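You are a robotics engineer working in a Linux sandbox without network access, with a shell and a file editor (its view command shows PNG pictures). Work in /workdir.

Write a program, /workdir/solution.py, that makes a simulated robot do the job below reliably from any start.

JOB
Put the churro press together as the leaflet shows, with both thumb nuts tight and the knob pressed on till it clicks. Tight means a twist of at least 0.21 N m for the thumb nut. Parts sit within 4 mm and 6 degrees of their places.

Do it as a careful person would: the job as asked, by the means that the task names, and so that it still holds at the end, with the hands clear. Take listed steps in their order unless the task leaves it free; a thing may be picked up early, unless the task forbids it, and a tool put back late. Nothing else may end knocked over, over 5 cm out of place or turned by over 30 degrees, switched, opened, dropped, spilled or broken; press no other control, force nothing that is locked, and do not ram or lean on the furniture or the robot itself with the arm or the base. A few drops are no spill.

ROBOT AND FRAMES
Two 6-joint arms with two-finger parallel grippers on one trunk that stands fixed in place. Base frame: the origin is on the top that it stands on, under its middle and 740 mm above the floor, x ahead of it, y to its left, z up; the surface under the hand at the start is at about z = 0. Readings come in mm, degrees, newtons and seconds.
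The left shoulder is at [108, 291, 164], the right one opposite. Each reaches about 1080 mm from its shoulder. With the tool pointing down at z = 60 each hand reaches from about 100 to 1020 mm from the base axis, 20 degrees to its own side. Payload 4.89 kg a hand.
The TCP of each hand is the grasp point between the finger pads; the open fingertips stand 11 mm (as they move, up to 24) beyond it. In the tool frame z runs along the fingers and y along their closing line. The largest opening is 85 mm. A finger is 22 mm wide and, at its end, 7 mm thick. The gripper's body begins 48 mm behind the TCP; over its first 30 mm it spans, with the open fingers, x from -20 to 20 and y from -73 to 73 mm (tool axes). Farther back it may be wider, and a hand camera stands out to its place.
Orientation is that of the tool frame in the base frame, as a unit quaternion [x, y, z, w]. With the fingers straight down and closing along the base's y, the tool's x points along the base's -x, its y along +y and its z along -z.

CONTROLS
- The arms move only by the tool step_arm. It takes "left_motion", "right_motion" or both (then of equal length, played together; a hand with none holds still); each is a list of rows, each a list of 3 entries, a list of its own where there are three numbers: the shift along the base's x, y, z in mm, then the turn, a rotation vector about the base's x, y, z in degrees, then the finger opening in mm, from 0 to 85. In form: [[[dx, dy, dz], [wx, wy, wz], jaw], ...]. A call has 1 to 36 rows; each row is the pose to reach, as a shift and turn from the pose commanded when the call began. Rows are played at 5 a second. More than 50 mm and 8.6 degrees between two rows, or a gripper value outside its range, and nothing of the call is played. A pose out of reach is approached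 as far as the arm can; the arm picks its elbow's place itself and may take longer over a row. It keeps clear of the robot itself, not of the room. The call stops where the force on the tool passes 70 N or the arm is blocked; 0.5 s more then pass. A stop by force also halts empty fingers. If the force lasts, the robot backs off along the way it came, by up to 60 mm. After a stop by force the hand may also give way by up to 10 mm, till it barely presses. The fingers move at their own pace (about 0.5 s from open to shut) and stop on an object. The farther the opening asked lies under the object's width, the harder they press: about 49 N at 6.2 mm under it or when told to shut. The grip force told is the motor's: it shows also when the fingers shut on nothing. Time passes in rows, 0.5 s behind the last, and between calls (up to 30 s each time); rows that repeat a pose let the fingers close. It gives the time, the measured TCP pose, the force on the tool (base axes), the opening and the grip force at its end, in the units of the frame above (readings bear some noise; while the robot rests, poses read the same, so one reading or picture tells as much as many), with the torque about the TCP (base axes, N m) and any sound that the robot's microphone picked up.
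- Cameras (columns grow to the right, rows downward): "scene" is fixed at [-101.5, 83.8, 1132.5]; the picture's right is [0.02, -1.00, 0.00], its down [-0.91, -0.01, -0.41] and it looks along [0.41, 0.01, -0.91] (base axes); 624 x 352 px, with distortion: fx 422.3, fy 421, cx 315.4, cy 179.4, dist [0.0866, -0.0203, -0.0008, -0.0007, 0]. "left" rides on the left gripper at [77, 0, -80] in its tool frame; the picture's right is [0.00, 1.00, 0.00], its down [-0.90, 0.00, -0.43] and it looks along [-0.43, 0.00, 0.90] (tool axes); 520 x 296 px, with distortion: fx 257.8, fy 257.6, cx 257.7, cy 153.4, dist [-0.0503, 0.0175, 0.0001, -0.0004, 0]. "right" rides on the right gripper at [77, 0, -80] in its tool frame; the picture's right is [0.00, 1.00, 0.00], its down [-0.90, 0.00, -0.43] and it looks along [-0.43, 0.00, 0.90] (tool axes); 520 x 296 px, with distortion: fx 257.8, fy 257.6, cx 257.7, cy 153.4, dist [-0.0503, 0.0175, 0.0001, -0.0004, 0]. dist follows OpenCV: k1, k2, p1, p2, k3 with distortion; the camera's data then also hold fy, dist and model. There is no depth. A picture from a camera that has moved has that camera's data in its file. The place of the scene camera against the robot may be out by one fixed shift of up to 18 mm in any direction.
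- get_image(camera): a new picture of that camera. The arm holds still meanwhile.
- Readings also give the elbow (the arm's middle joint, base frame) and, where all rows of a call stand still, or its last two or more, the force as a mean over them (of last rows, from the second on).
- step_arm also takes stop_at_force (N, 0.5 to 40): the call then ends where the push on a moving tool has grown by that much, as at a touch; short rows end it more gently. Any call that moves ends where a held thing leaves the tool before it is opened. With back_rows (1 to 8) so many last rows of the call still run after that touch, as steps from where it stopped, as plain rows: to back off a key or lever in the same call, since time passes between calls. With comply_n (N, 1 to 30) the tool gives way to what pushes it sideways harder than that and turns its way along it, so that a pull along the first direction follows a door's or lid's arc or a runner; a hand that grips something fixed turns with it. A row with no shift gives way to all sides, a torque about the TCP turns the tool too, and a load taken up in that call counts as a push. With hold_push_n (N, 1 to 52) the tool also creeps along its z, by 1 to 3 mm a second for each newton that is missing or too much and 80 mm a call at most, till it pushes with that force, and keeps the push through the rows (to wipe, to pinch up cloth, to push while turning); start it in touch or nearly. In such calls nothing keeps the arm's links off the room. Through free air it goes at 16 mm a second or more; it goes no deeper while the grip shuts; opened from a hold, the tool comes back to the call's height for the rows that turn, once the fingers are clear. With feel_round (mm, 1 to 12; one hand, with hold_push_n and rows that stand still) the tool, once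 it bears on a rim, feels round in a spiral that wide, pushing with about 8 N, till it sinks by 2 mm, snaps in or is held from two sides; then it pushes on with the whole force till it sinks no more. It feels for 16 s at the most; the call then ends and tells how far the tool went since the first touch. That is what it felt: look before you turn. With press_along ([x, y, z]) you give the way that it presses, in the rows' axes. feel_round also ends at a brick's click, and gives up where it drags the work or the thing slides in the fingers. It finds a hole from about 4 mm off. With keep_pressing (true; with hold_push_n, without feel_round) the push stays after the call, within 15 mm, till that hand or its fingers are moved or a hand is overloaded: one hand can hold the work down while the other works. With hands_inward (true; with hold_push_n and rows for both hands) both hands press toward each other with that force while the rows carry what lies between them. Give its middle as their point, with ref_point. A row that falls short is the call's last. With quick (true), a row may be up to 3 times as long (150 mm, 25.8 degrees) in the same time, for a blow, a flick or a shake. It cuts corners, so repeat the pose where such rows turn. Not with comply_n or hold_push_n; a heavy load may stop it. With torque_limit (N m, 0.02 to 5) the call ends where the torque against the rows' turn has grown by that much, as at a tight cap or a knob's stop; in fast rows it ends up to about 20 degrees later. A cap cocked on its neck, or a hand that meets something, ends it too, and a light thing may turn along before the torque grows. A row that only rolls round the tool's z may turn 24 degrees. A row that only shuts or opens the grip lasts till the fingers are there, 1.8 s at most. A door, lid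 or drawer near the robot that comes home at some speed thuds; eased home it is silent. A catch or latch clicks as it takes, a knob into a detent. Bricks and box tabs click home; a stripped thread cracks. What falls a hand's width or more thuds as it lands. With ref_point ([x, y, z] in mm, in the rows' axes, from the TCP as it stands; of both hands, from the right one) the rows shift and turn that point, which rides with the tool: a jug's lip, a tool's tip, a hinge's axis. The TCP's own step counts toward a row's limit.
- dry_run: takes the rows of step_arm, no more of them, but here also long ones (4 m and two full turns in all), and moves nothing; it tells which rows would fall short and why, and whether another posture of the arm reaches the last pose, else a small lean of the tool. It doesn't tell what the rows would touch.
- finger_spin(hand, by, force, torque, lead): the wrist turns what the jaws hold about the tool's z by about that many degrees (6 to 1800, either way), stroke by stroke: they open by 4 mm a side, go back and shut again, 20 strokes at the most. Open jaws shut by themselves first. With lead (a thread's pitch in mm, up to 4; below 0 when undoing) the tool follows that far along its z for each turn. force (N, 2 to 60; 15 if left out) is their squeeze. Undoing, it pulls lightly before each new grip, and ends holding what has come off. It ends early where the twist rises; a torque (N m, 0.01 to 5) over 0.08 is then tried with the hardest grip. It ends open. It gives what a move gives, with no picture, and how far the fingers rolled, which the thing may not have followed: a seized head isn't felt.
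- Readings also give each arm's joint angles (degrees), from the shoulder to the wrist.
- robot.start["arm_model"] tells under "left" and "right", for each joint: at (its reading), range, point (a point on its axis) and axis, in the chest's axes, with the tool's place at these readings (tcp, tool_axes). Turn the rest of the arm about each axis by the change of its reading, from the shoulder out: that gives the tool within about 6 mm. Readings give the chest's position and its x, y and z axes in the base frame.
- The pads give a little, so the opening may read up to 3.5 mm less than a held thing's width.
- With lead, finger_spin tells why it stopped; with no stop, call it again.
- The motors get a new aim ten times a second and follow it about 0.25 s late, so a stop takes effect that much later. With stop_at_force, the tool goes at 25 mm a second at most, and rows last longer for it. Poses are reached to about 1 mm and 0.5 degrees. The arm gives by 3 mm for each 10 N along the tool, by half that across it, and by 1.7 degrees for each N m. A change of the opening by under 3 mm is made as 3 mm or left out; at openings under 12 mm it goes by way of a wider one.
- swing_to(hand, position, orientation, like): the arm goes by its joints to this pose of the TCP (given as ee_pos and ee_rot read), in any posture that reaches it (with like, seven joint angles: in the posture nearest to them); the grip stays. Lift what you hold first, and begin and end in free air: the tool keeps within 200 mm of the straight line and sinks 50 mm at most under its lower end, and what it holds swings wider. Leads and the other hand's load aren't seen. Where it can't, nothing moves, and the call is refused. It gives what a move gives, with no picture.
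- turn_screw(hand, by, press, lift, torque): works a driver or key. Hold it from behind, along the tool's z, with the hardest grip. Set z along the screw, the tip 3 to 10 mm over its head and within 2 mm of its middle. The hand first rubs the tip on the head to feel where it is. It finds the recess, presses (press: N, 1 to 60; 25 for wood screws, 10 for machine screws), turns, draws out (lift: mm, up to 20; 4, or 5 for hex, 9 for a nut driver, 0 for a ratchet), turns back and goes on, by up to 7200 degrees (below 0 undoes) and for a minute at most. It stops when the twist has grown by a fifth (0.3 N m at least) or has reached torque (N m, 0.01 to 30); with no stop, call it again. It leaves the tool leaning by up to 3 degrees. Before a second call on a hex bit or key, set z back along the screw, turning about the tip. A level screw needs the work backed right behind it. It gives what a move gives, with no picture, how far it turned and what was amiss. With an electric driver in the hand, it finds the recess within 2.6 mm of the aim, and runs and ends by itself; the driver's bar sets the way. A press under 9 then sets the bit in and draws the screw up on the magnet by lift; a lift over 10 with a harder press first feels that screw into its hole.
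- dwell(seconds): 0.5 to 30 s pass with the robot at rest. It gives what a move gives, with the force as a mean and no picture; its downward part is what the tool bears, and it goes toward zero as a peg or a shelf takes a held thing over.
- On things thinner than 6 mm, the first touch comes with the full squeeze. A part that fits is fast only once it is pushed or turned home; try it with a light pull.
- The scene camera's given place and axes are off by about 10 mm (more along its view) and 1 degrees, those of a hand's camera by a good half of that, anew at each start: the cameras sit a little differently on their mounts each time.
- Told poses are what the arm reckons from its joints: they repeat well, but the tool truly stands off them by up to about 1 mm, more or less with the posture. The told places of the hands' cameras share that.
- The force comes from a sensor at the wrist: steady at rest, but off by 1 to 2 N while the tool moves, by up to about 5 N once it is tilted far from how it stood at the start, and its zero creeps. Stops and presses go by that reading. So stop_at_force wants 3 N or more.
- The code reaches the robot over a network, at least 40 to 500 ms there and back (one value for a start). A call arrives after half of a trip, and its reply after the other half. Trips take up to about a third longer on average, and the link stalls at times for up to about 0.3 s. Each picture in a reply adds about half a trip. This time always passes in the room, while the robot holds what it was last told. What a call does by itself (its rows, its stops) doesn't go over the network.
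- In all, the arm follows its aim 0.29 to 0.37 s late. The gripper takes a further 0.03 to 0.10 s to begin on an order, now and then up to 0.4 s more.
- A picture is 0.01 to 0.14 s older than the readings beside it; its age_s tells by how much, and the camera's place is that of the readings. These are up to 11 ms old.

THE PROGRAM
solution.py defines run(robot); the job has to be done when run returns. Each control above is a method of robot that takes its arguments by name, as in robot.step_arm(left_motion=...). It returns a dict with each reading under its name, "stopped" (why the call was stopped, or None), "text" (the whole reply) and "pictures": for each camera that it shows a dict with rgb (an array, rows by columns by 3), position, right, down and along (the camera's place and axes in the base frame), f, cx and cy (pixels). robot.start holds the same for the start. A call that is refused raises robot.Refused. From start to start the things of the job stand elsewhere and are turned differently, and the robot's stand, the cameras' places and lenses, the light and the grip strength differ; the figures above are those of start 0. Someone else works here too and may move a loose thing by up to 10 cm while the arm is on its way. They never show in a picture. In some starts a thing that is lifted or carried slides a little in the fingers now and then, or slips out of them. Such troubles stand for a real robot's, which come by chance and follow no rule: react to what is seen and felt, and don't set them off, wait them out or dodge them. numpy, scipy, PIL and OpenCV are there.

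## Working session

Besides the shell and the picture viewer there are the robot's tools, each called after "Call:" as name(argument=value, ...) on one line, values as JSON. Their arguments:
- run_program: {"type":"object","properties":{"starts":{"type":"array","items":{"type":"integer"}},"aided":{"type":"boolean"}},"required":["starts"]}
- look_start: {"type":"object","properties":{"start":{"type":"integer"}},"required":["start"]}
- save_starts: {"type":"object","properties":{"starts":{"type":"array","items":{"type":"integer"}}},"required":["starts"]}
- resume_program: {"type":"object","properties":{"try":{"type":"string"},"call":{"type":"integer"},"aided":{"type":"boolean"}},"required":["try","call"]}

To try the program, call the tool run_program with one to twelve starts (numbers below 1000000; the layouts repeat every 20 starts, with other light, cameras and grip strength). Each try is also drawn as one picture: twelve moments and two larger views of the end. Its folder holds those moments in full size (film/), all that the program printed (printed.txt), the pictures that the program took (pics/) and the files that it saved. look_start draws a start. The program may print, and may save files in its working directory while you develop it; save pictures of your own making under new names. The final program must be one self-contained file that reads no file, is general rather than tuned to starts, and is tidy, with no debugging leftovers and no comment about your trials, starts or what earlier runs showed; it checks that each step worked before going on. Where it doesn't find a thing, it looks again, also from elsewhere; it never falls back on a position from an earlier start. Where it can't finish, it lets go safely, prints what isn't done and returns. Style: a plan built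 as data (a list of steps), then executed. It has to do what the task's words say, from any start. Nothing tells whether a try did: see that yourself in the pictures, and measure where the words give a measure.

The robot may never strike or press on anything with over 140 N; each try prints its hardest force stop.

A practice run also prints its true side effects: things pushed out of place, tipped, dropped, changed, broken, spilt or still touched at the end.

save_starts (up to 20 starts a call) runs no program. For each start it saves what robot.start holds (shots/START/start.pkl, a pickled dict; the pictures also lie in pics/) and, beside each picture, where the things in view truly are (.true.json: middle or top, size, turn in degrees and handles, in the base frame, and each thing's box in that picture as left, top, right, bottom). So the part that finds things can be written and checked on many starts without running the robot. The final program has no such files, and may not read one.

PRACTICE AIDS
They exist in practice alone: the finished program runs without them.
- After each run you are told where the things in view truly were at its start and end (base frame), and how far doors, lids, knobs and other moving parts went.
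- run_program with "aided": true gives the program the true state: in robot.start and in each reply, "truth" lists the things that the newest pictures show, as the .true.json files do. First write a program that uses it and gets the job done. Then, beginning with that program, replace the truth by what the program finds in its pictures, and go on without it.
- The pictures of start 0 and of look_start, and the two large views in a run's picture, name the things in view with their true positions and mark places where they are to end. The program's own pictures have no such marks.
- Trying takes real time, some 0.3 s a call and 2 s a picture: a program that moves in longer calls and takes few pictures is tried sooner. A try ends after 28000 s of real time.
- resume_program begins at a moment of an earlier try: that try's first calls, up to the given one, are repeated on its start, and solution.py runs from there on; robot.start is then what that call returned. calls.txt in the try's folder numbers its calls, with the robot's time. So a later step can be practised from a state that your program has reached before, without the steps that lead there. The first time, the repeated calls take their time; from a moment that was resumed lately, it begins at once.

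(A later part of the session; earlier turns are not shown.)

```bash
cd /workdir; python3 -c "
import cv2, numpy as np
ims=[cv2.imread(f'shots/{i}/pics/000_scene.png') for i in (18,19)]
cv2.imwrite('work/m3.png', cv2.resize(np.vstack(ims),None,fx=2,fy=2,interpolation=cv2.INTER_CUBIC))
im=cv2.imread('shots/8/pics/000_scene.png')[45:175,165:360]
cv2.imwrite('work/leaf.png', cv2.resize(im,None,fx=6,fy=6,interpolation=cv2.INTER_CUBIC))
import pickle
for i in range(20):
    d=pickle.load(open(f'shots/{i}/start.pkl','rb'))
    print(i, d['arm_model']['left']['point'][0], d['arm_model']['right']['point'][0], [(c, p['rgb'].shape, p['f'], p['cx'], p['cy'], p['dist'][:2]) for c,p in d['pictures'].items()])
"
```

```text
0 [60.0, 420.0, 0.0] [60.0, -420.0, 0.0] [('scene', (352, 624, 3), 422.3, 315.4, 179.4, array([ 0.0866, -0.0203])), ('right', (296, 520, 3), 257.8, 257.7, 153.4, array([-0.0503,  0.0175])), ('left', (296, 520, 3), 257.8, 257.7, 153.4, array([-0.0503,  0.0175]))]
1 [60.0, 420.0, 0.0] [60.0, -420.0, 0.0] [('scene', (352, 624, 3), 472.6, 315.4, 179.4, array([ 0.0866, -0.0203])), ('right', (296, 520, 3), 257.8, 257.7, 153.4, array([-0.0503,  0.0175])), ('left', (296, 520, 3), 257.8, 257.7, 153.4, array([-0.0503,  0.0175]))]
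2 [60.0, 420.0, 0.0] [60.0, -420.0, 0.0] [('scene', (352, 624, 3), 387.6, 315.4, 179.4, array([ 0.0866, -0.0203])), ('right', (296, 520, 3), 257.8, 257.7, 153.4, array([-0.0503,  0.0175])), ('left', (296, 520, 3), 257.8, 257.7, 153.4, array([-0.0503,  0.0175]))]
3 [60.0, 420.0, 0.0] [60.0, -420.0, 0.0] [('scene', (352, 624, 3), 340.9, 315.4, 179.4, array([ 0.0866, -0.0203])), ('right', (296, 520, 3), 257.8, 257.7, 153.4, array([-0.0503,  0.0175])), ('left', (296, 520, 3), 257.8, 257.7, 153.4, array([-0.0503,  0.0175]))]
4 [60.0, 420.0, 0.0] [60.0, -420.0, 0.0] [('scene', (352, 624, 3), 367.5, 315.4, 179.4, array([ 0.0866, -0.0203])), ('right', (296, 520, 3), 257.8, 257.7, 153.4, array([-0.0503,  0.0175])), ('left', (296, 520, 3), 257.8, 257.7, 153.4, array([-0.0503,  0.0175]))]
5 [60.0, 420.0, 0.0] [60.0, -420.0, 0.0] [('scene', (352, 624, 3), 472.6, 315.4, 179.4, array([ 0.0866, -0.0203])), ('right', (296, 520, 3), 257.8, 257.7, 153.4, array([-0.0503,  0.0175])), ('left', (296, 520, 3), 257.8, 257.7, 153.4, array([-0.0503,  0.0175]))]
6 [60.0, 420.0, 0.0] [60.0, -420.0, 0.0] [('scene', (352, 624, 3), 362.8, 315.4, 179.4, array([ 0.0866, -0.0203])), ('right', (296, 520, 3), 257.8, 257.7, 153.4, array([-0.0503,  0.0175])), ('left', (296, 520, 3), 257.8, 257.7, 153.4, array([-0.0503,  0.0175]))]
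7 [60.0, 420.0, 0.0] [60.0, -420.0, 0.0] [('scene', (352, 624, 3), 348.8, 315.4, 179.4, array([ 0.0866, -0.0203])), ('right', (296, 520, 3), 257.8, 257.7, 153.4, array([-0.0503,  0.0175])), ('left', (296, 520, 3), 257.8, 257.7, 153.4, array([-0.0503,  0.0175]))]
8 [60.0, 420.0, 0.0] [60.0, -420.0, 0.0] [('scene', (352, 624, 3), 387.3, 315.4, 179.4, array([ 0.0866, -0.0203])), ('right', (296, 520, 3), 257.8, 257.7, 153.4, array([-0.0503,  0.0175])), ('left', (296, 520, 3), 257.8, 257.7, 153.4, array([-0.0503,  0.0175]))]
9 [60.0, 420.0, 0.0] [60.0, -420.0, 0.0] [('scene', (352, 624, 3), 343.9, 315.4, 179.4, array([ 0.0866, -0.0203])), ('right', (296, 520, 3), 257.8, 257.7, 153.4, array([-0.0503,  0.0175])), ('left', (296, 520, 3), 257.8, 257.7, 153.4, array([-0.0503,  0.0175]))]
10 [60.0, 420.0, 0.0] [60.0, -420.0, 0.0] [('scene', (352, 624, 3), 446.4, 315.4, 179.4, array([ 0.0866, -0.0203])), ('right', (296, 520, 3), 257.8, 257.7, 153.4, array([-0.0503,  0.0175])), ('left', (296, 520, 3), 257.8, 257.7, 153.4, array([-0.0503,  0.0175]))]
11 [60.0, 420.0, 0.0] [60.0, -420.0, 0.0] [('scene', (352, 624, 3), 256.7, 315.4, 179.4, array([ 0.0866, -0.0203])), ('right', (296, 520, 3), 257.8, 257.7, 153.4, array([-0.0503,  0.0175])), ('left', (296, 520, 3), 257.8, 257.7, 153.4, array([-0.0503,  0.0175]))]
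12 [60.0, 420.0, 0.0] [60.0, -420.0, 0.0] [('scene', (352, 624, 3), 413.9, 315.4, 179.4, array([ 0.0866, -0.0203])), ('right', (296, 520, 3), 257.8, 257.7, 153.4, array([-0.0503,  0.0175])), ('left', (296, 520, 3), 257.8, 257.7, 153.4, array([-0.0503,  0.0175]))]
13 [60.0, 420.0, 0.0] [60.0, -420.0, 0.0] [('scene', (352, 624, 3), 387.7, 315.4, 179.4, array([ 0.0866, -0.0203])), ('right', (296, 520, 3), 257.8, 257.7, 153.4, array([-0.0503,  0.0175])), ('left', (296, 520, 3), 257.8, 257.7, 153.4, array([-0.0503,  0.0175]))]
14 [60.0, 420.0, 0.0] [60.0, -420.0, 0.0] [('scene', (352, 624, 3), 343.7, 315.4, 179.4, array([ 0.0866, -0.0203])), ('right', (296, 520, 3), 257.8, 257.7, 153.4, array([-0.0503,  0.0175])), ('left', (296, 520, 3), 257.8, 257.7, 153.4, array([-0.0503,  0.0175]))]
15 [60.0, 420.0, 0.0] [60.0, -420.0, 0.0] [('scene', (352, 624, 3), 436.7, 315.4, 179.4, array([ 0.0866, -0.0203])), ('right', (296, 520, 3), 257.8, 257.7, 153.4, array([-0.0503,  0.0175])), ('left', (296, 520, 3), 257.8, 257.7, 153.4, array([-0.0503,  0.0175]))]
16 [60.0, 420.0, 0.0] [60.0, -420.0, 0.0] [('scene', (352, 624, 3), 347.8, 315.4, 179.4, array([ 0.0866, -0.0203])), ('right', (296, 520, 3), 257.8, 257.7, 153.4, array([-0.0503,  0.0175])), ('left', (296, 520, 3), 257.8, 257.7, 153.4, array([-0.0503,  0.0175]))]
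17 [60.0, 420.0, 0.0] [60.0, -420.0, 0.0] [('scene', (352, 624, 3), 384.4, 315.4, 179.4, array([ 0.0866, -0.0203])), ('right', (296, 520, 3), 257.8, 257.7, 153.4, array([-0.0503,  0.0175])), ('left', (296, 520, 3), 257.8, 257.7, 153.4, array([-0.0503,  0.0175]))]
18 [60.0, 420.0, 0.0] [60.0, -420.0, 0.0] [('scene', (352, 624, 3), 472.6, 315.4, 179.4, array([ 0.0866, -0.0203])), ('right', (296, 520, 3), 257.8, 257.7, 153.4, array([-0.0503,  0.0175])), ('left', (296, 520, 3), 257.8, 257.7, 153.4, array([-0.0503,  0.0175]))]
19 [60.0, 420.0, 0.0] [60.0, -420.0, 0.0] [('scene', (352, 624, 3), 304.7, 315.4, 179.4, array([ 0.0866, -0.0203])), ('right', (296, 520, 3), 257.8, 257.7, 153.4, array([-0.0503,  0.0175])), ('left', (296, 520, 3), 257.8, 257.7, 153.4, array([-0.0503,  0.0175]))]
```

View /workdir/work/m3.png

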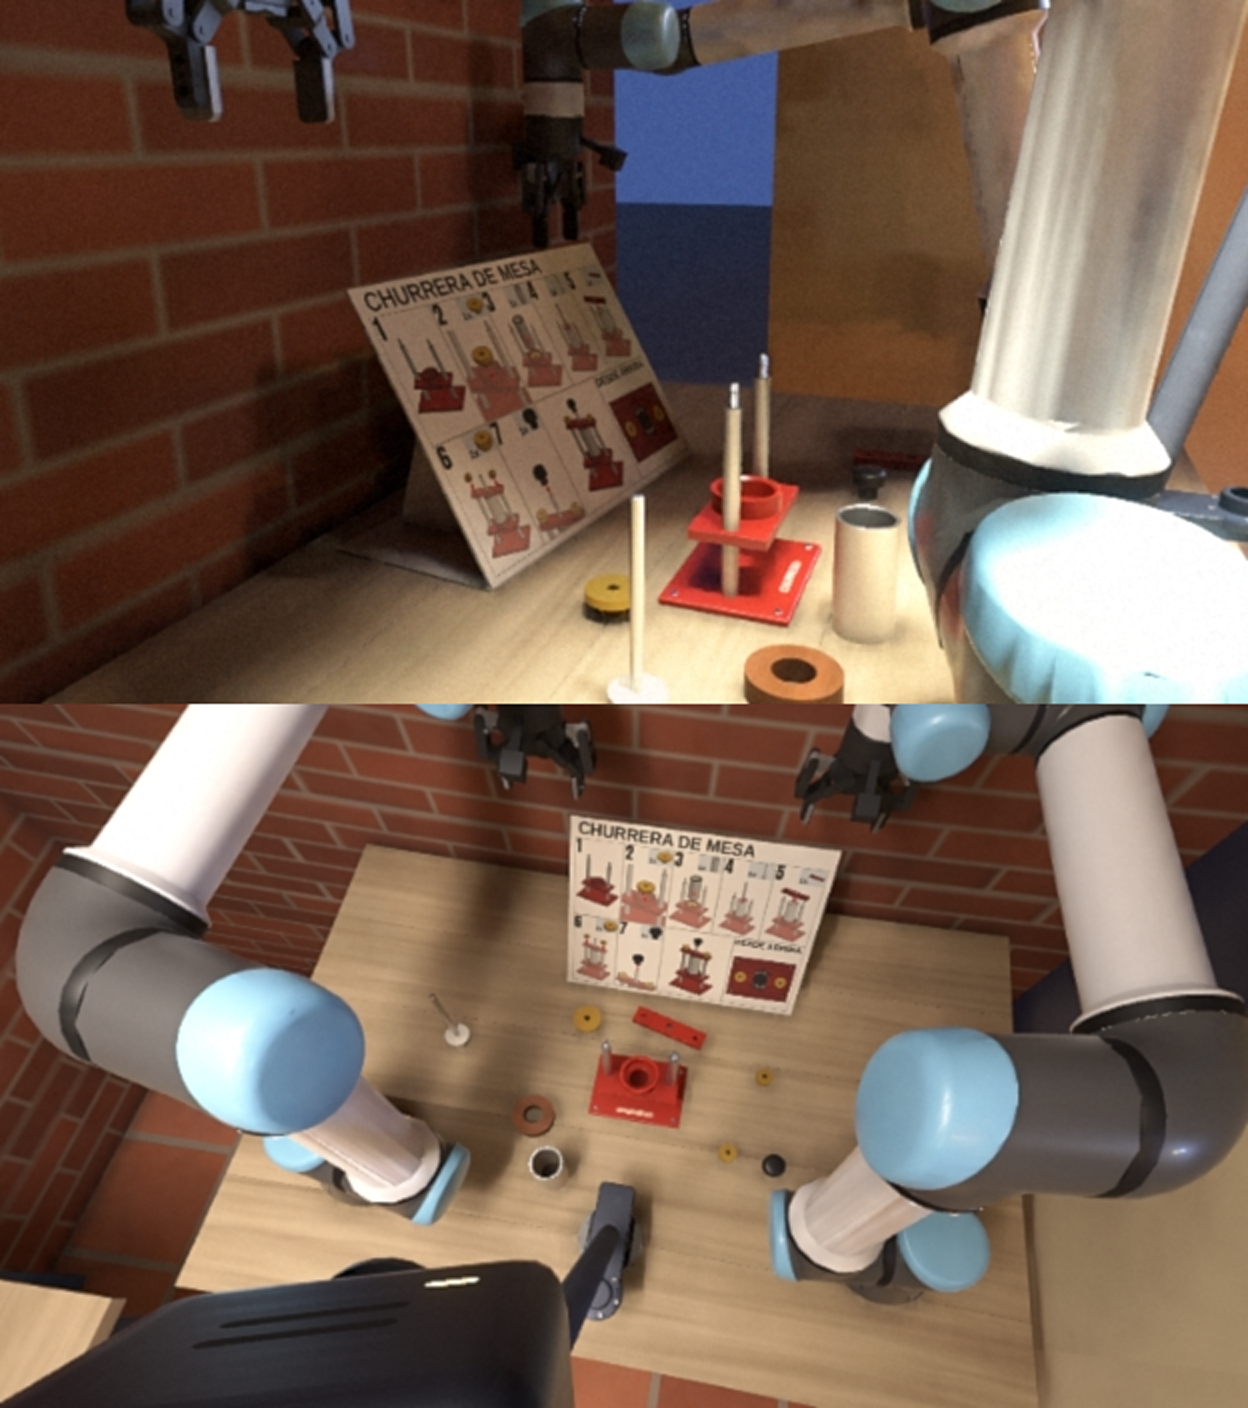

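View /workdir/work/leaf.png

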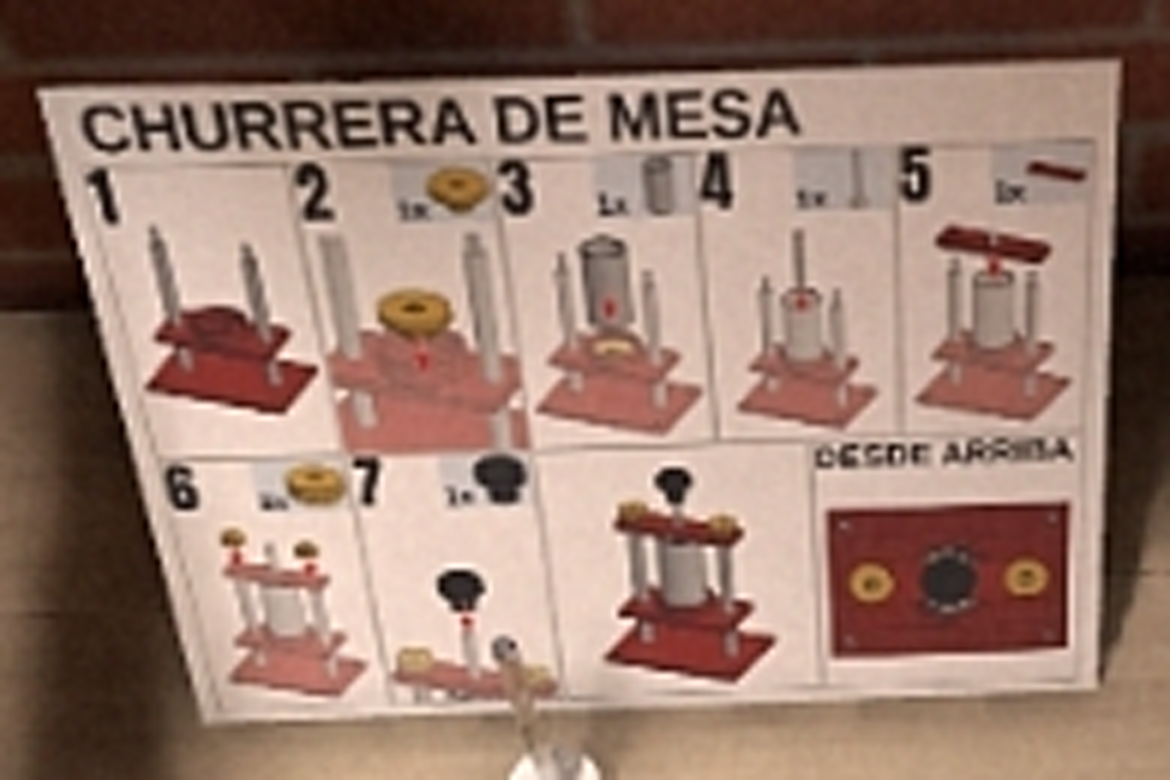

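```bash
cd /workdir; python3 -c "
import json,pickle
seen=set()
for i in range(20):
    for c in ('scene','left','right'):
        for t in json.load(open(f'shots/{i}/pics/000_{c}.true.json'))['things']:
            k=(t['name'],tuple(sorted(t.keys())), t['tilt'], tuple(t['foot_top_z']))
            if k not in seen:
                seen.add(k); print(i,t)
"
```

```text
0 {'name': 'star nozzle', 'centre': [288.0, 293.0, 12.0], 'size': [50.0, 50.0, 23.0], 'yaw': 153.0, 'tilt': 0, 'foot_top_z': [0.0, 23.0], 'box': [236, 210, 255, 228]}
0 {'name': 'press barrel', 'centre': [307.0, -115.0, 50.0], 'size': [51.0, 51.0, 100.0], 'yaw': 32.0, 'tilt': 0, 'foot_top_z': [0.0, 100.0], 'box': [383, 195, 408, 226]}
0 {'name': 'plunger', 'centre': [304.0, 215.0, 83.0], 'size': [43.0, 43.0, 165.0], 'yaw': -88.0, 'tilt': 0, 'foot_top_z': [0.0, 165.0], 'box': [266, 191, 282, 224]}
0 {'name': 'yoke bar', 'centre': [15.0, -195.0, 6.0], 'size': [136.0, 32.0, 12.0], 'yaw': -138.0, 'tilt': 0, 'foot_top_z': [0.0, 12.0], 'box': [408, 303, 455, 343]}
0 {'name': 'thumb nut', 'centre': [250.0, -255.0, 8.0], 'size': [30.0, 30.0, 15.0], 'yaw': 95.0, 'tilt': 0, 'foot_top_z': [0.0, 15.0], 'box': [440, 231, 453, 243]}
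0 {'name': 'plunger knob', 'centre': [104.0, -47.0, 17.0], 'size': [38.0, 38.0, 34.0], 'yaw': 132.0, 'tilt': 0, 'foot_top_z': [0.0, 34.0], 'box': [364, 281, 379, 297]}
0 {'name': 'leaflet', 'centre': [546.0, 27.0, 133.0], 'size': [420.0, 193.0, 265.0], 'yaw': -92.0, 'tilt': 0, 'foot_top_z': [0.0, 265.0], 'box': [264, 67, 424, 173]}
0 {'name': 'star nozzle', 'centre': [288.0, 293.0, 12.0], 'size': [50.0, 50.0, 23.0], 'yaw': 153.0, 'tilt': 0, 'foot_top_z': [0.0, 23.0]}
0 {'name': 'press barrel', 'centre': [307.0, -115.0, 50.0], 'size': [51.0, 51.0, 100.0], 'yaw': 32.0, 'tilt': 0, 'foot_top_z': [0.0, 100.0]}
0 {'name': 'plunger', 'centre': [304.0, 215.0, 83.0], 'size': [43.0, 43.0, 165.0], 'yaw': -88.0, 'tilt': 0, 'foot_top_z': [0.0, 165.0]}
0 {'name': 'yoke bar', 'centre': [15.0, -195.0, 6.0], 'size': [136.0, 32.0, 12.0], 'yaw': -138.0, 'tilt': 0, 'foot_top_z': [0.0, 12.0]}
0 {'name': 'thumb nut', 'centre': [250.0, -255.0, 8.0], 'size': [30.0, 30.0, 15.0], 'yaw': 95.0, 'tilt': 0, 'foot_top_z': [0.0, 15.0]}
0 {'name': 'plunger knob', 'centre': [104.0, -47.0, 17.0], 'size': [38.0, 38.0, 34.0], 'yaw': 132.0, 'tilt': 0, 'foot_top_z': [0.0, 34.0]}
2 {'name': 'wooden ring', 'centre': [280.0, 170.0, 10.0], 'size': [72.0, 72.0, 20.0], 'yaw': -90.0, 'tilt': 0, 'foot_top_z': [0.0, 20.0], 'box': [239, 237, 268, 265]}
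2 {'name': 'wooden ring', 'centre': [280.0, 170.0, 10.0], 'size': [72.0, 72.0, 20.0], 'yaw': -90.0, 'tilt': 0, 'foot_top_z': [0.0, 20.0]}
17 {'name': 'star nozzle', 'centre': [239.0, 149.0, 14.0], 'size': [50.0, 50.0, 23.0], 'yaw': -7.0, 'tilt': 16, 'foot_top_z': [-6.0, 34.0], 'box': [245, 187, 264, 204]}
17 {'name': 'star nozzle', 'centre': [239.0, 149.0, 14.0], 'size': [50.0, 50.0, 23.0], 'yaw': -7.0, 'tilt': 16, 'foot_top_z': [-6.0, 34.0]}
```

View /workdir/runs/002_start16/pics/000_scene.png

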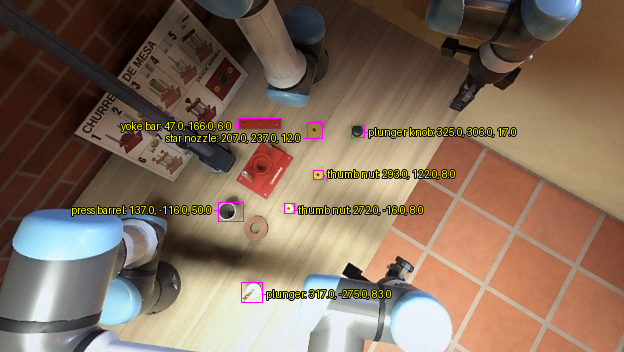

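```bash
mkdir -p /workdir/dev; cd /workdir/dev; cat > lib0.py <<'EOF'
import pickle, time
import numpy as np, cv2
from scipy.spatial.transform import Rotation as Rot
DOWN = np.diag([-1.0, 1.0, -1.0])
def Rz(d): return Rot.from_euler('z', d, degrees=True).as_matrix()
def Ry(d): return Rot.from_euler('y', d, degrees=True).as_matrix()
def tool(yaw, pitch=0.0):
    "yaw about z; pitch>0 swings the fingers toward the heading (camera goes under)"
    return Rz(yaw) @ Ry(-pitch) @ DOWN
class Bot:
    def __init__(s, robot):
        s.r = robot; s.last = robot.start; s.jaw = {'left': 85, 'right': 85}; s.shots = []
    def pose(s, h):
        return np.array(s.last[h+'_ee_pos'], float), Rot.from_quat(s.last[h+'_ee_rot']).as_matrix()
    def move(s, h, p, R=None, jaw=None, step=45, astep=8, hold=0, **kw):
        p0, R0 = s.pose(h)
        if R is None: R = R0
        if jaw is not None: s.jaw[h] = jaw
        d = np.array(p, float) - p0; w = Rot.from_matrix(R @ R0.T).as_rotvec(degrees=True)
        n = int(max(1, np.ceil(np.linalg.norm(d)/step), np.ceil(np.linalg.norm(w)/astep)))
        rows = [[(d*k/n).tolist(), (w*k/n).tolist(), s.jaw[h]] for k in list(range(1, n+1))+[n]*hold]
        s.last = s.r.step_arm(**{h+'_motion': rows}, **kw)
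        p1, R1 = s.pose(h)
        print('move', h, np.round(p,1), 'err', np.round(p1-p,2), np.round(Rot.from_matrix(R1@R.T).as_rotvec(degrees=True),2), 'stop', s.last['stopped'], 'F', s.last[h+'_contact_force'], 'w', s.last[h+'_grip_width'], 't', s.last['t'], list(s.last.get('pictures',{})))
        return s.last
    def snap(s, cam, tag=''):
        r = s.r.get_image(camera=cam)
        pic = dict(r['pictures'][cam]); pic['tag'] = tag; pic['cam'] = cam
        pic['reading'] = {k: v for k, v in s.last.items() if k != 'pictures'}
        pic['truth'] = r.get('truth')
        s.shots.append(pic)
        return r
    def save(s):
        pickle.dump(s.shots, open('shots.pkl', 'wb'))
EOF
cat > ex1.py <<'EOF'
def run(robot):
    import os, sys
    print(os.getcwd(), os.listdir('.'), os.path.exists('/workdir/dev'), sys.version)
    b = Bot(robot)
    print(robot.start.get('truth'))
    C = np.array([285., 55., 0])
    r = b.move('right', [300, -100, 330], tool(0))
    print(r['text']); print(r.keys())
    r = b.snap('right'); print(r['text']); print(r.keys())
    for yaw in (0, 45, 90, -45, -90):
        R = tool(yaw)
        b.move('right', C + Rz(yaw) @ [-20, 0, 0] + [0, 0, 250], R); b.snap('right', 'base')
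    b.move('right', [300, -100, 330], tool(0))
    b.snap('scene')
    for name, p, z in (('barrel', [307,-115], 130), ('nut', [250,-255], 50)):
        b.move('right', p+[250], tool(0))
        b.move('right', p+[z], tool(0)); b.snap('right', name)
        b.move('right', p+[z], tool(60)); b.snap('right', name)
        b.move('right', p+[250], tool(0))
    b.move('right', [330, -350, 350], tool(0))
    b.move('left', [400, 300, 300], tool(0)); b.snap('left')
    b.move('left', [288, 293, 200], tool(0)); b.snap('left', 'nozzle')
    b.move('left', [304, 215, 200], tool(-60)); b.snap('left', 'plunger')
    b.snap('scene')
    b.save()
EOF
cat lib0.py ex1.py > ../solution.py
```

```text
(no output)
```

Call:
run_program(starts=[0], aided=true)

```text
start 0: the program ran to its end; ended at 45 s after 34 calls; force stops 0; side effects: none; picture: runs/003_start0/film.png
truly, at the start (base frame, mm): star nozzle middle [288.0, 293.0, 12.0], turned 153.0 degrees; press barrel middle [307.0, -115.0, 50.0], turned 32.0 degrees; plunger middle [304.0, 215.0, 83.0], turned -88.0 degrees; yoke bar middle [15.0, -195.0, 6.0], turned -138.0 degrees; thumb nut middle [250.0, -255.0, 8.0], turned 95.0 degrees; thumb nut middle [377.0, 12.0, 8.0], turned -134.0 degrees; plunger knob middle [104.0, -47.0, 17.0], turned 132.0 degrees; leaflet middle [546.0, 27.0, 133.0], turned -92.0 degrees
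truly, at the end (base frame, mm): star nozzle middle [288.0, 293.0, 12.0], turned 153.0 degrees; press barrel middle [265.0, -155.0, 50.0], turned 32.0 degrees; plunger middle [304.0, 215.0, 83.0], turned -88.0 degrees; yoke bar middle [15.0, -195.0, 6.0], turned -138.0 degrees; thumb nut middle [250.0, -255.0, 8.0], turned 95.0 degrees; thumb nut middle [377.0, 12.0, 8.0], turned -134.0 degrees; plunger knob middle [104.0, -47.0, 17.0], turned 132.0 degrees; wooden ring middle [180.0, 220.0, 10.0], turned -90.0 degrees; leaflet middle [546.0, 27.0, 133.0], turned -92.0 degrees
_ee_rot', 'left_contact_force', 'left_wrist_torque', 'left_grip_width', 'left_grip_force', 'left_joint angles', 'left_elbow', 'right_ee_pos', 'right_ee_rot', 'right_contact_force', 'right_wrist_torque', 'right_grip_width', 'right_grip_force', 'right_joint angles', 'right_elbow', "right joints allow a turn about the tool's z of", 'chest position', 'chest axes', 'truth', 'pictures'])
taken
dict_keys(['stopped', 'text', 'taken', 'truth', 'pictures'])
move right [265.  55. 250.] err [-0.8 -0.2 -0.3] [-0.46 -0.11  0.  ] stop None F [-0.2, 0.3, -0.1] w 85.2 t 3.2 []
move right [270.9  40.9 250. ] err [1.04 0.14 0.5 ] [0.29 0.49 0.18] stop None F [0.3, 0.1, -0.2] w 85.2 t 5.6 []
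move right [285.  35. 250.] err [-0.2  0.1  0.3] [ 0.08  0.24 -0.16] stop None F [0.1, 0.0, -0.2] w 85.2 t 8.0 []
move right [270.9  69.1 250. ] err [-0.36 -0.14 -1.1 ] [-0.23  0.34 -0.18] stop None F [-0.3, -0.1, 0.0] w 85.2 t 12.5 []
move right [285.  75. 250.] err [0.6 0.3 0.3] [-0.16 -0.    0.16] stop None F [-0.2, -0.6, -0.3] w 85.2 t 14.8 []
move right [ 300 -100  330] err [0.  0.  0.2] [0.34 0.46 0.11] stop None F [0.2, 0.5, -0.4] w 85.2 t 18.4 []
move right [ 307 -115  250] err [-0.7  0.3  0.1] [-0.23 -0.11  0.  ] stop None F [0.0, -0.2, 0.3] w 85.2 t 19.9 []
move right [ 307 -115  130] err [-0.3 -0.5  0. ] [-0.23 -0.23  0.  ] stop None F [0.0, -0.2, 0.0] w 85.2 t 21.3 []
move right [ 307 -115  130] err [ 0.1 -0.5 -0.2] [-0.02  0.26  0.26] stop None F [0.0, -0.5, -0.4] w 85.2 t 24.1 []
move right [ 307 -115  250] err [0.4 0.2 0.3] [ 0.34 -0.11 -0.46] stop None F [0.0, -0.3, -0.4] w 85.2 t 26.8 []
move right [ 250 -255  250] err [ 0.6  0.4 -0.3] [ 0.11 -0.23  0.34] stop None F [0.1, 0.2, -0.2] w 85.2 t 28.4 []
move right [ 250 -255   50] err [-0.4 -0.6  0.5] [-0.34  0.46 -0.23] stop None F [0.0, 0.0, 0.0] w 85.2 t 30.4 []
move right [ 250 -255   50] err [-0.1  0.1 -0.5] [-0.1  -0.06  0.1 ] stop None F [-0.2, 0.3, -0.5] w 85.2 t 33.1 []
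move right [ 250 -255  250] err [0.1 0.4 0.4] [-0.11 -0.46  0.23] stop None F [0.0, 0.6, -0.4] w 85.2 t 35.9 []
move right [ 330 -350  350] err [-0.3  0.2 -0.5] [ 0.23  0.23 -0.23] stop None F [-0.3, 0.3, -0.3] w 85.2 t 37.5 []
move left [400 300 300] err [-0.6  0.7 -0.1] [ 0.11 -0.11  0.  ] stop None F [0.4, 0.2, 0.6] w 85.2 t 39.8 []
move left [288 293 200] err [-0.2 -1.  -0.4] [ 0.   -0.11  0.  ] stop None F [0.8, -0.1, 0.8] w 85.2 t 41.7 []
move left [304 215 200] err [0.6 0.5 0.3] [ 0.37  0.18 -0.26] stop None F [0.1, 0.7, 0.3] w 85.2 t 44.4 []
```

```bash
cd /workdir/runs/003_start0; ls -R . | head -80; head -c 6000 printed.txt; cat calls.txt | head -20
```

```text
.:
calls.txt
film
film.png
pics
printed.txt
shots.pkl
solution.py

./film:
00_0s.png
01_6s.png
02_13s.png
03_18s.png
04_19s.png
05_24s.png
06_24s.png
07_30s.png
08_36s.png
09_42s.png
10_45s.png
11_45s.png

./pics:
000_left.json
000_left.png
000_right.json
000_right.png
000_scene.json
000_scene.png
002_right.json
002_right.png
004_right.json
004_right.png
007_right.json
007_right.png
009_right.json
009_right.png
012_right.json
012_right.png
014_right.json
014_right.png
017_scene.json
017_scene.png
020_right.json
020_right.png
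023_right.json
023_right.png
028_right.json
028_right.png
030_right.json
030_right.png
035_left.json
035_left.png
038_left.json
038_left.png
040_left.json
040_left.png
041_scene.json
041_scene.png
/workdir/runs/003_start0 ['.link', 'solution.py', 'printed.txt', 'pics'] True 3.13.15 (main, Aug  5 2026, 12:25:43) [GCC 15.3.0]
[{'name': 'star nozzle', 'centre': [288.0, 293.0, 12.0], 'size': [50.0, 50.0, 23.0], 'yaw': 153.0, 'tilt': 0, 'foot_top_z': [0.0, 23.0]}, {'name': 'press barrel', 'centre': [307.0, -115.0, 50.0], 'size': [51.0, 51.0, 100.0], 'yaw': 32.0, 'tilt': 0, 'foot_top_z': [0.0, 100.0]}, {'name': 'plunger', 'centre': [304.0, 215.0, 83.0], 'size': [43.0, 43.0, 165.0], 'yaw': -88.0, 'tilt': 0, 'foot_top_z': [0.0, 165.0]}, {'name': 'yoke bar', 'centre': [15.0, -195.0, 6.0], 'size': [136.0, 32.0, 12.0], 'yaw': -138.0, 'tilt': 0, 'foot_top_z': [0.0, 12.0]}, {'name': 'thumb nut', 'centre': [250.0, -255.0, 8.0], 'size': [30.0, 30.0, 15.0], 'yaw': 95.0, 'tilt': 0, 'foot_top_z': [0.0, 15.0]}, {'name': 'thumb nut', 'centre': [377.0, 12.0, 8.0], 'size': [30.0, 30.0, 15.0], 'yaw': -134.0, 'tilt': 0, 'foot_top_z': [0.0, 15.0]}, {'name': 'plunger knob', 'centre': [104.0, -47.0, 17.0], 'size': [38.0, 38.0, 34.0], 'yaw': 132.0, 'tilt': 0, 'foot_top_z': [0.0, 34.0]}, {'name': 'leaflet', 'centre': [546.0, 27.0, 133.0], 'size': [420.0, 193.0, 265.0], 'yaw': -92.0, 'tilt': 0, 'foot_top_z': [0.0, 265.0]}]
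move right [ 300 -100  330] err [ 0.1 -0.1 -0.1] [-0.11 -0.11 -0.11] stop None F [0.0, -0.3, 0.2] w 85.2 t 1.3 []
t: 1.3
left_ee_pos: [603.6, 480.3, 357.2]
left_ee_rot: [0.0, 1.0, 0.0, 0.0]
left_contact_force: [-0.1, 0.1, 0.3]
left_wrist_torque: [-0.01, -0.01, 0.0]
left_grip_width: 85.2
left_grip_force: 0.2
left_joint angles: [-20.5, 5.2, 0.0, 83.1, 88.2, 90.0, -20.6]
left_elbow: [97.9, 426.9, 587.0]
right_ee_pos: [300.1, -100.1, 329.9]
right_ee_rot: [0.001, 1.0, -0.001, 0.001]
right_contact_force: [0.0, -0.3, 0.2]
right_wrist_torque: [0.03, -0.01, 0.0]
right_grip_width: 85.2
right_grip_force: 0.1
right_joint angles: [33.6, -15.7, 0.0, 105.9, 90.3, 90.1, 33.7]
right_elbow: [-40.1, -477.9, 572.8]
right joints allow a turn about the tool's z of: [140.0, -200.0]
chest position: [0.2, -0.1, 164.1]
chest axes: [[1.0, -0.0001, 0.0], [0.0001, 1.0, 0.0], [0.0, 0.0, 1.0]]
dict_keys(['stopped', 'text', 't', 'left_ee_pos', 'left_ee_rot', 'left_contact_force', 'left_wrist_torque', 'left_grip_width', 'left_grip_force', 'left_joint angles', 'left_elbow', 'right_ee_pos', 'right_ee_rot', 'right_contact_force', 'right_wrist_torque', 'right_grip_width', 'right_grip_force', 'right_joint angles', 'right_elbow', "right joints allow a turn about the tool's z of", 'chest position', 'chest axes', 'truth', 'pictures'])
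taken
dict_keys(['stopped', 'text', 'taken', 'truth', 'pictures'])
move right [265.  55. 250.] err [-0.8 -0.2 -0.3] [-0.46 -0.11  0.  ] stop None F [-0.2, 0.3, -0.1] w 85.2 t 3.2 []
move right [270.9  40.9 250. ] err [1.04 0.14 0.5 ] [0.29 0.49 0.18] stop None F [0.3, 0.1, -0.2] w 85.2 t 5.6 []
move right [285.  35. 250.] err [-0.2  0.1  0.3] [ 0.08  0.24 -0.16] stop None F [0.1, 0.0, -0.2] w 85.2 t 8.0 []
move right [270.9  69.1 250. ] err [-0.36 -0.14 -1.1 ] [-0.23  0.34 -0.18] stop None F [-0.3, -0.1, 0.0] w 85.2 t 12.5 []
move right [285.  75. 250.] err [0.6 0.3 0.3] [-0.16 -0.    0.16] stop None F [-0.2, -0.6, -0.3] w 85.2 t 14.8 []
move right [ 300 -100  330] err [0.  0.  0.2] [0.34 0.46 0.11] stop None F [0.2, 0.5, -0.4] w 85.2 t 18.4 []
move right [ 307 -115  250] err [-0.7  0.3  0.1] [-0.23 -0.11  0.  ] stop None F [0.0, -0.2, 0.3] w 85.2 t 19.9 []
move right [ 307 -115  130] err [-0.3 -0.5  0. ] [-0.23 -0.23  0.  ] stop None F [0.0, -0.2, 0.0] w 85.2 t 21.3 []
move right [ 307 -115  130] err [ 0.1 -0.5 -0.2] [-0.02  0.26  0.26] stop None F [0.0, -0.5, -0.4] w 85.2 t 24.1 []
move right [ 307 -115  250] err [0.4 0.2 0.3] [ 0.34 -0.11 -0.46] stop None F [0.0, -0.3, -0.4] w 85.2 t 26.8 []
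move right [ 250 -255  250] err [ 0.6  0.4 -0.3] [ 0.11 -0.23  0.34] stop None F [0.1, 0.2, -0.2] w 85.2 t 28.4 []
move right [ 250 -255   50] err [-0.4 -0.6  0.5] [-0.34  0.46 -0.23] stop None F [0.0, 0.0, 0.0] w 85.2 t 30.4 []
move right [ 250 -255   50] err [-0.1  0.1 -0.5] [-0.1  -0.06  0.1 ] stop None F [-0.2, 0.3, -0.5] w 85.2 t 33.1 []
move right [ 250 -255  250] err [0.1 0.4 0.4] [-0.11 -0.46  0.23] stop None F [0.0, 0.6, -0.4] w 85.2 t 35.9 []
move right [ 330 -350  350] err [-0.3  0.2 -0.5] [ 0.23  0.23 -0.23] stop None F [-0.3, 0.3, -0.3] w 85.2 t 37.5 []
move left [400 300 300] err [-0.6  0.7 -0.1] [ 0.11 -0.11  0.  ] stop None F [0.4, 0.2, 0.6] w 85.2 t 39.8 []
move left [288 293 200] err [-0.2 -1.  -0.4] [ 0.   -0.11  0.  ] stop None F [0.8, -0.1, 0.8] w 85.2 t 41.7 []
move left [304 215 200] err [0.6 0.5 0.3] [ 0.37  0.18 -0.26] stop None F [0.1, 0.7, 0.3] w 85.2 t 44.4 []
1 1.3 s step_arm
2 1.5 s get_image
3 3.2 s step_arm
4 3.5 s get_image
5 5.6 s step_arm
6 5.9 s get_image
7 8.0 s step_arm
8 8.2 s get_image
9 12.5 s step_arm
10 12.7 s get_image
11 14.8 s step_arm
12 15.1 s get_image
13 18.4 s step_arm
14 18.6 s get_image
15 19.9 s step_arm
16 21.3 s step_arm
17 21.6 s get_image
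18 24.1 s step_arm
19 24.3 s get_image
20 26.8 s step_arm
```

View /workdir/runs/003_start0/film.png

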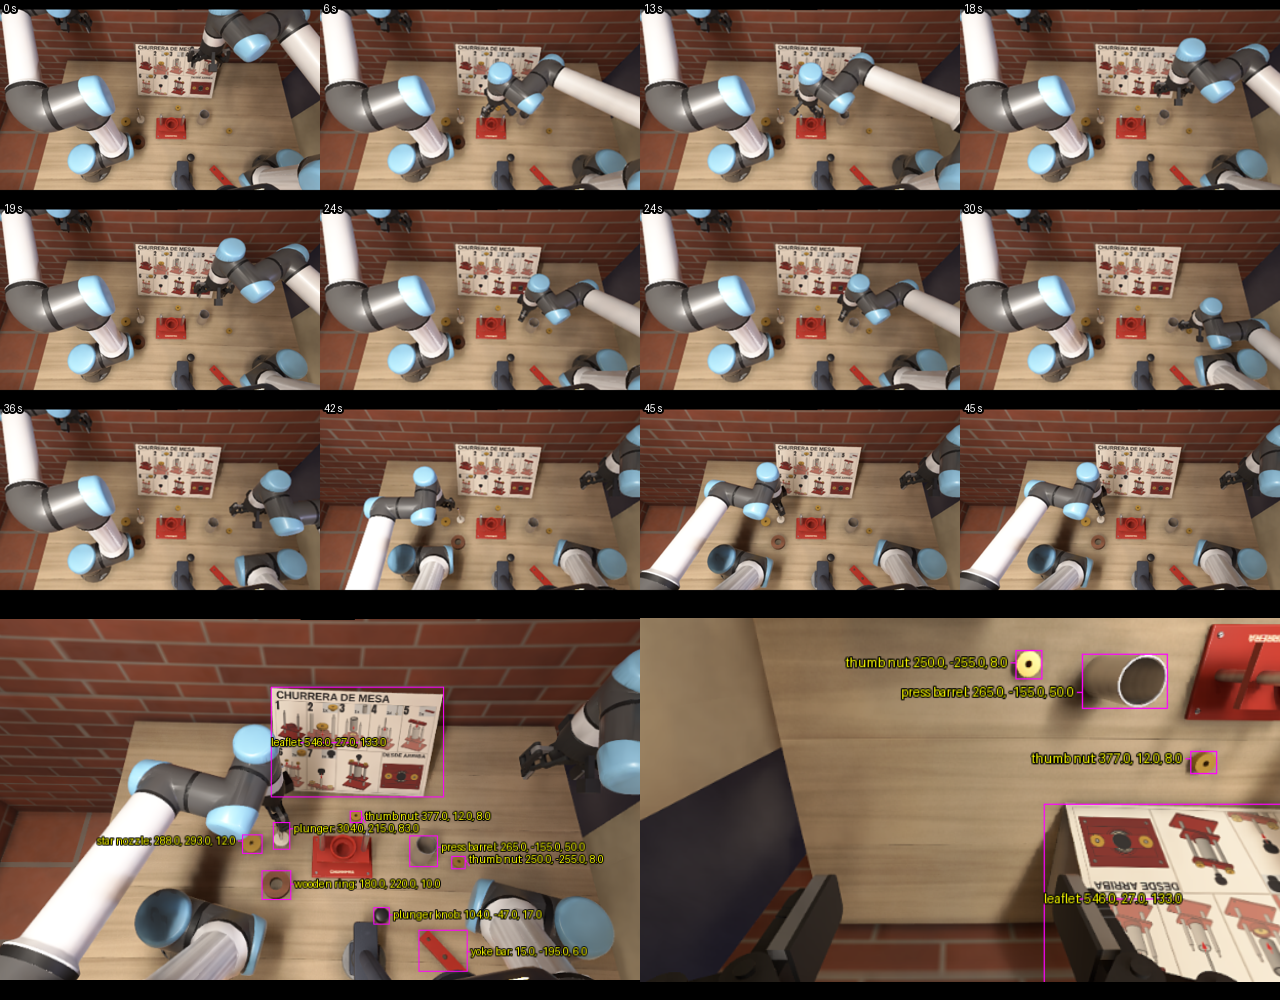

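```bash
cd /workdir; cat > dev/mont.py <<'EOF'
import sys, cv2, numpy as np
def mont(files, out, cols=2, scale=1.0):
    ims=[]
    for f in files:
        im = cv2.imread(f) if isinstance(f,str) else f
        im = cv2.resize(im,None,fx=scale,fy=scale,interpolation=cv2.INTER_CUBIC)
        if isinstance(f,str): cv2.putText(im,f.split('/')[-1],(4,14),0,0.5,(0,255,0),1)
        ims.append(im)
    h=max(i.shape[0] for i in ims); w=max(i.shape[1] for i in ims)
    rows=(len(ims)+cols-1)//cols
    M=np.zeros((rows*h,cols*w,3),np.uint8)
    for k,i in enumerate(ims):
        M[k//cols*h:k//cols*h+i.shape[0],k%cols*w:k%cols*w+i.shape[1]]=i
    cv2.imwrite(out,M)
if __name__=='__main__':
    mont(sys.argv[3:], '/workdir/work/m.png', int(sys.argv[1]), float(sys.argv[2]))
EOF
cd runs/003_start0/pics; python3 /workdir/dev/mont.py 2 1.5 004_right.png 007_right.png 009_right.png 012_right.png 020_right.png 028_right.png 038_left.png 040_left.png
```

```text
(no output)
```

View /workdir/work/m.png

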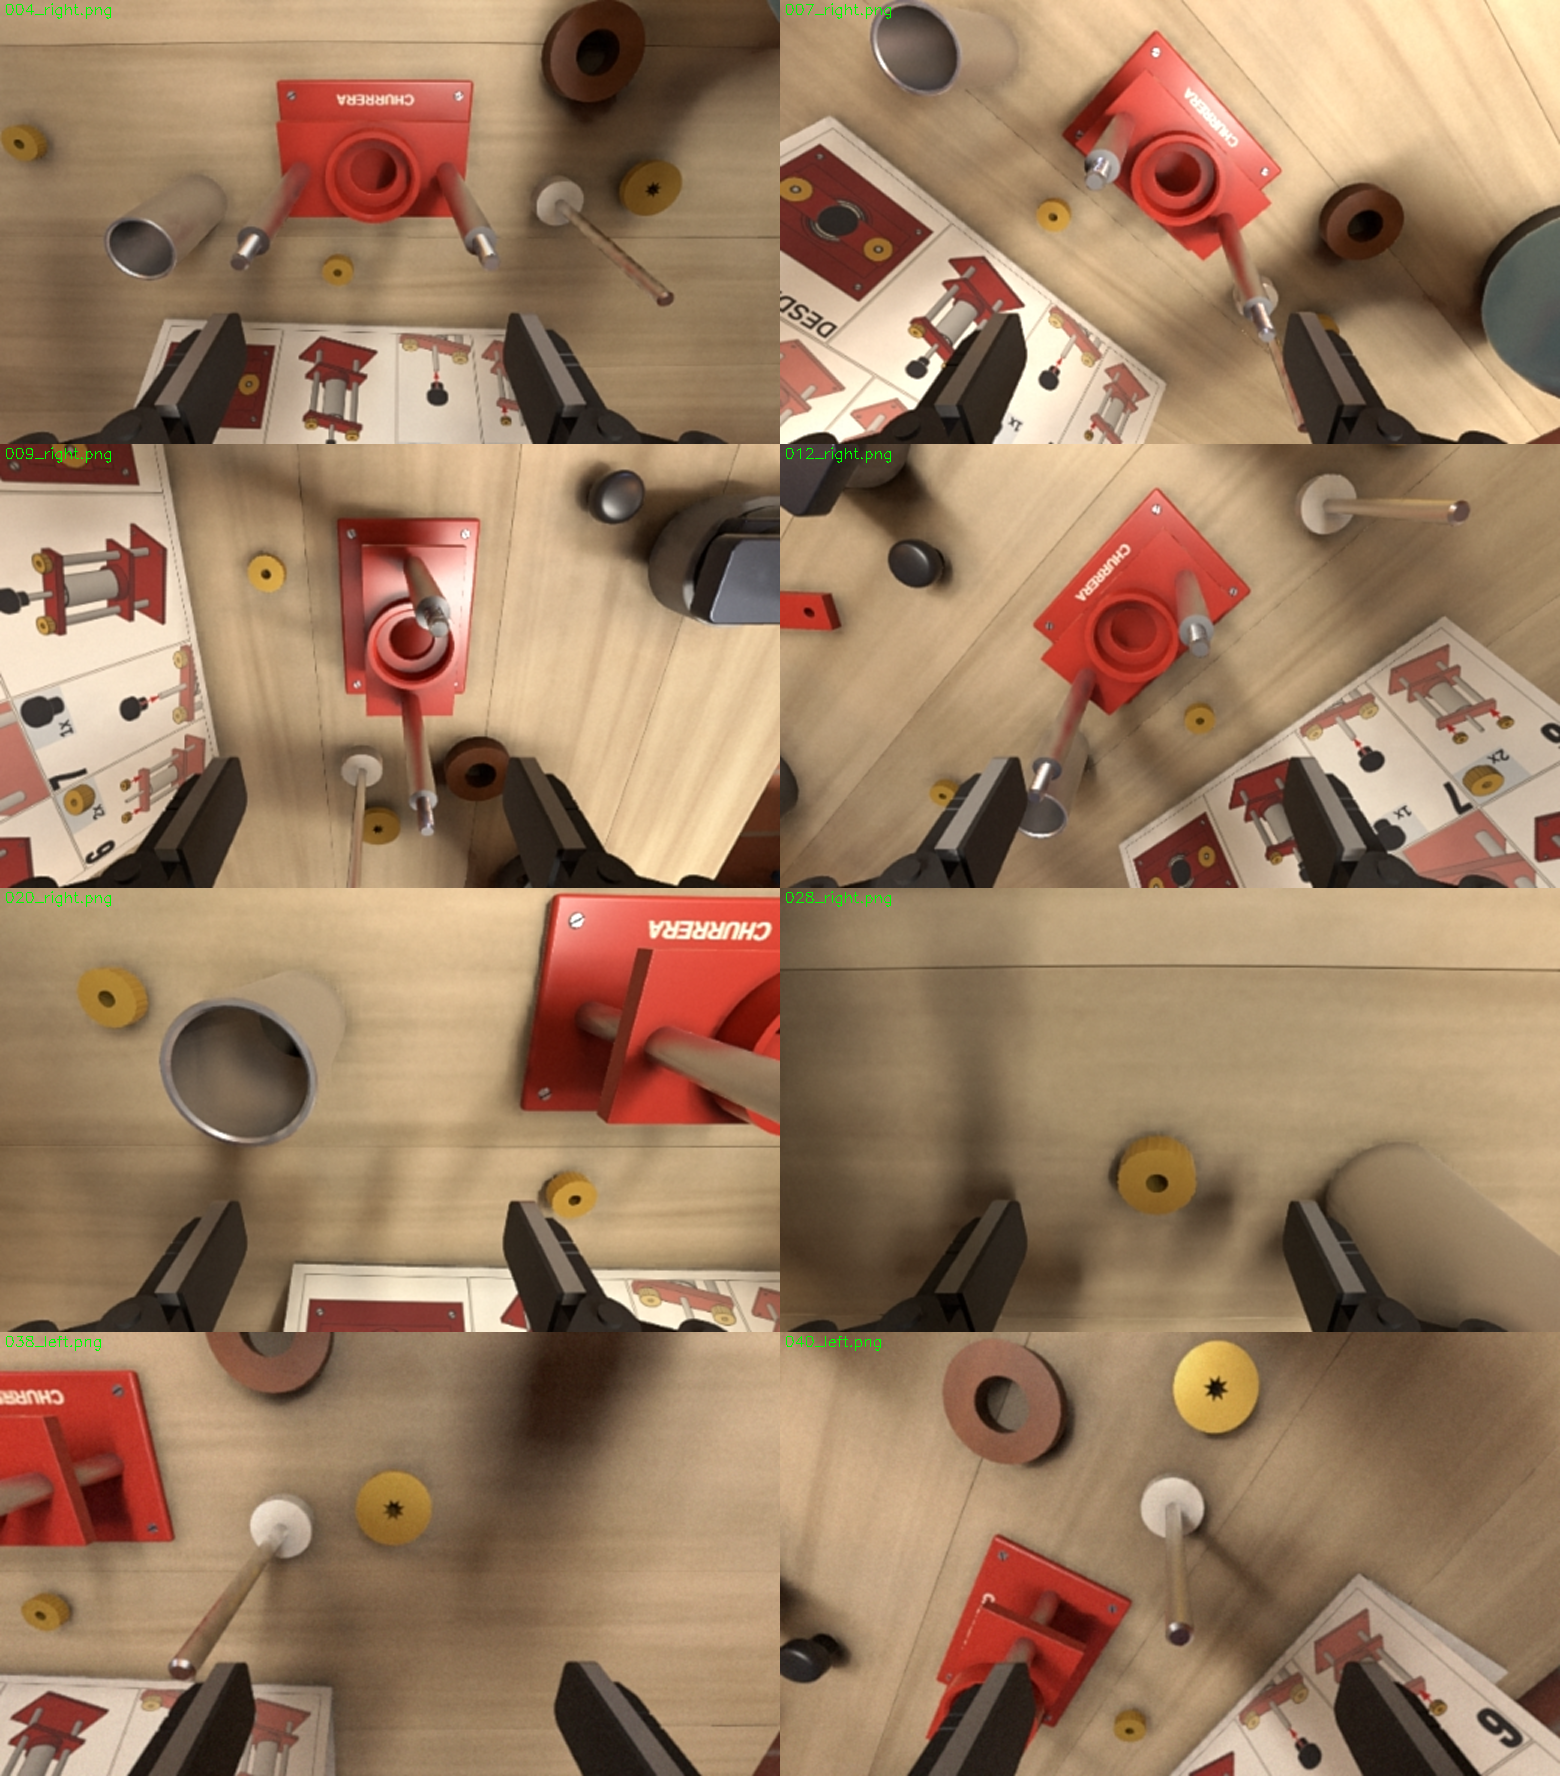

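```bash
cd /workdir/dev; cat > ex2.py <<'EOF'
import sys; sys.path.insert(0, '/workdir/dev')
from lib0 import *
def aim(b, h, target, yaw, pitch, dist, tag, roll=0):
    R = tool(yaw, pitch) @ Rz(roll)
    along = R @ [-0.43, 0, 0.903]
    p = np.array(target, float) - along*dist - R @ [77, 0, -80]
    b.move(h, p, R); b.snap(h, tag)
def run(robot):
    b = Bot(robot)
    C = np.array([275., 65., 0])
    b.move('right', [300, -100, 330], tool(0))
    for j in (85, 70, 55, 40, 25, 10, 0, 85):
        b.move('right', [300, -100, 330], tool(0), jaw=j, hold=3); b.snap('right', 'jaw')
    for yaw in (-90, -45, 0, 45, 90, 135, 170):
        aim(b, 'right', C+[0,0,90], yaw, 0, 240, 'base')
    aim(b, 'right', C+[0,0,90], 90, -20, 240, 'base')
    aim(b, 'right', C+[0,0,90], 90, 20, 260, 'base')
    aim(b, 'right', C+[0,0,120], 70, 40, 300, 'base')
    aim(b, 'right', C+[0,0,90], 0, 0, 280, 'base')
    aim(b, 'right', C+[0,0,90], 0, -25, 240, 'base')
    aim(b, 'right', C+[0,0,90], 0, 20, 260, 'base')
    b.move('right', [300, -100, 330], tool(0))
    tr = {t['name']: t for t in b.snap('scene')['truth']}
    k = np.array(tr['plunger knob']['centre'])
    b.move('right', [200, -120, 250], tool(135))
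    aim(b, 'right', k, 135, 0, 200, 'knob')
    aim(b, 'right', k, 150, 25, 200, 'knob')
    b.move('right', [200, -120, 250], tool(135))
    k = np.array(tr['yoke bar']['centre'])
    aim(b, 'right', k, 135, 0, 250, 'yoke')
    aim(b, 'right', k, 135, -20, 200, 'yoke')
    b.move('right', [200, -120, 300], tool(90))
    b.move('right', [420, -100, 400], tool(0))
    b.move('left', [480, 350, 400], tool(0))
    b.move('left', [450, 120, 520], tool(-90, 65)); b.snap('left', 'hand')
    for yaw, j in ((0,85), (0,30), (90,30), (90,50), (90,85)):
        b.move('right', [450, -100, 480], tool(yaw), jaw=j, hold=3); b.snap('left', 'hand')
    b.move('left', [480, 350, 400], tool(0))
    tr = {t['name']: t for t in b.snap('scene')['truth']}
    k = np.array(tr['star nozzle']['centre'])
    b.move('left', [400, 400, 250], tool(-120))
    aim(b, 'left', k, -120, 0, 160, 'nozzle')
    aim(b, 'left', k+[0,0,40], -120, 35, 220, 'nozzle')
    b.save()
EOF
cp ex2.py ../solution.py
```

```text
(no output)
```

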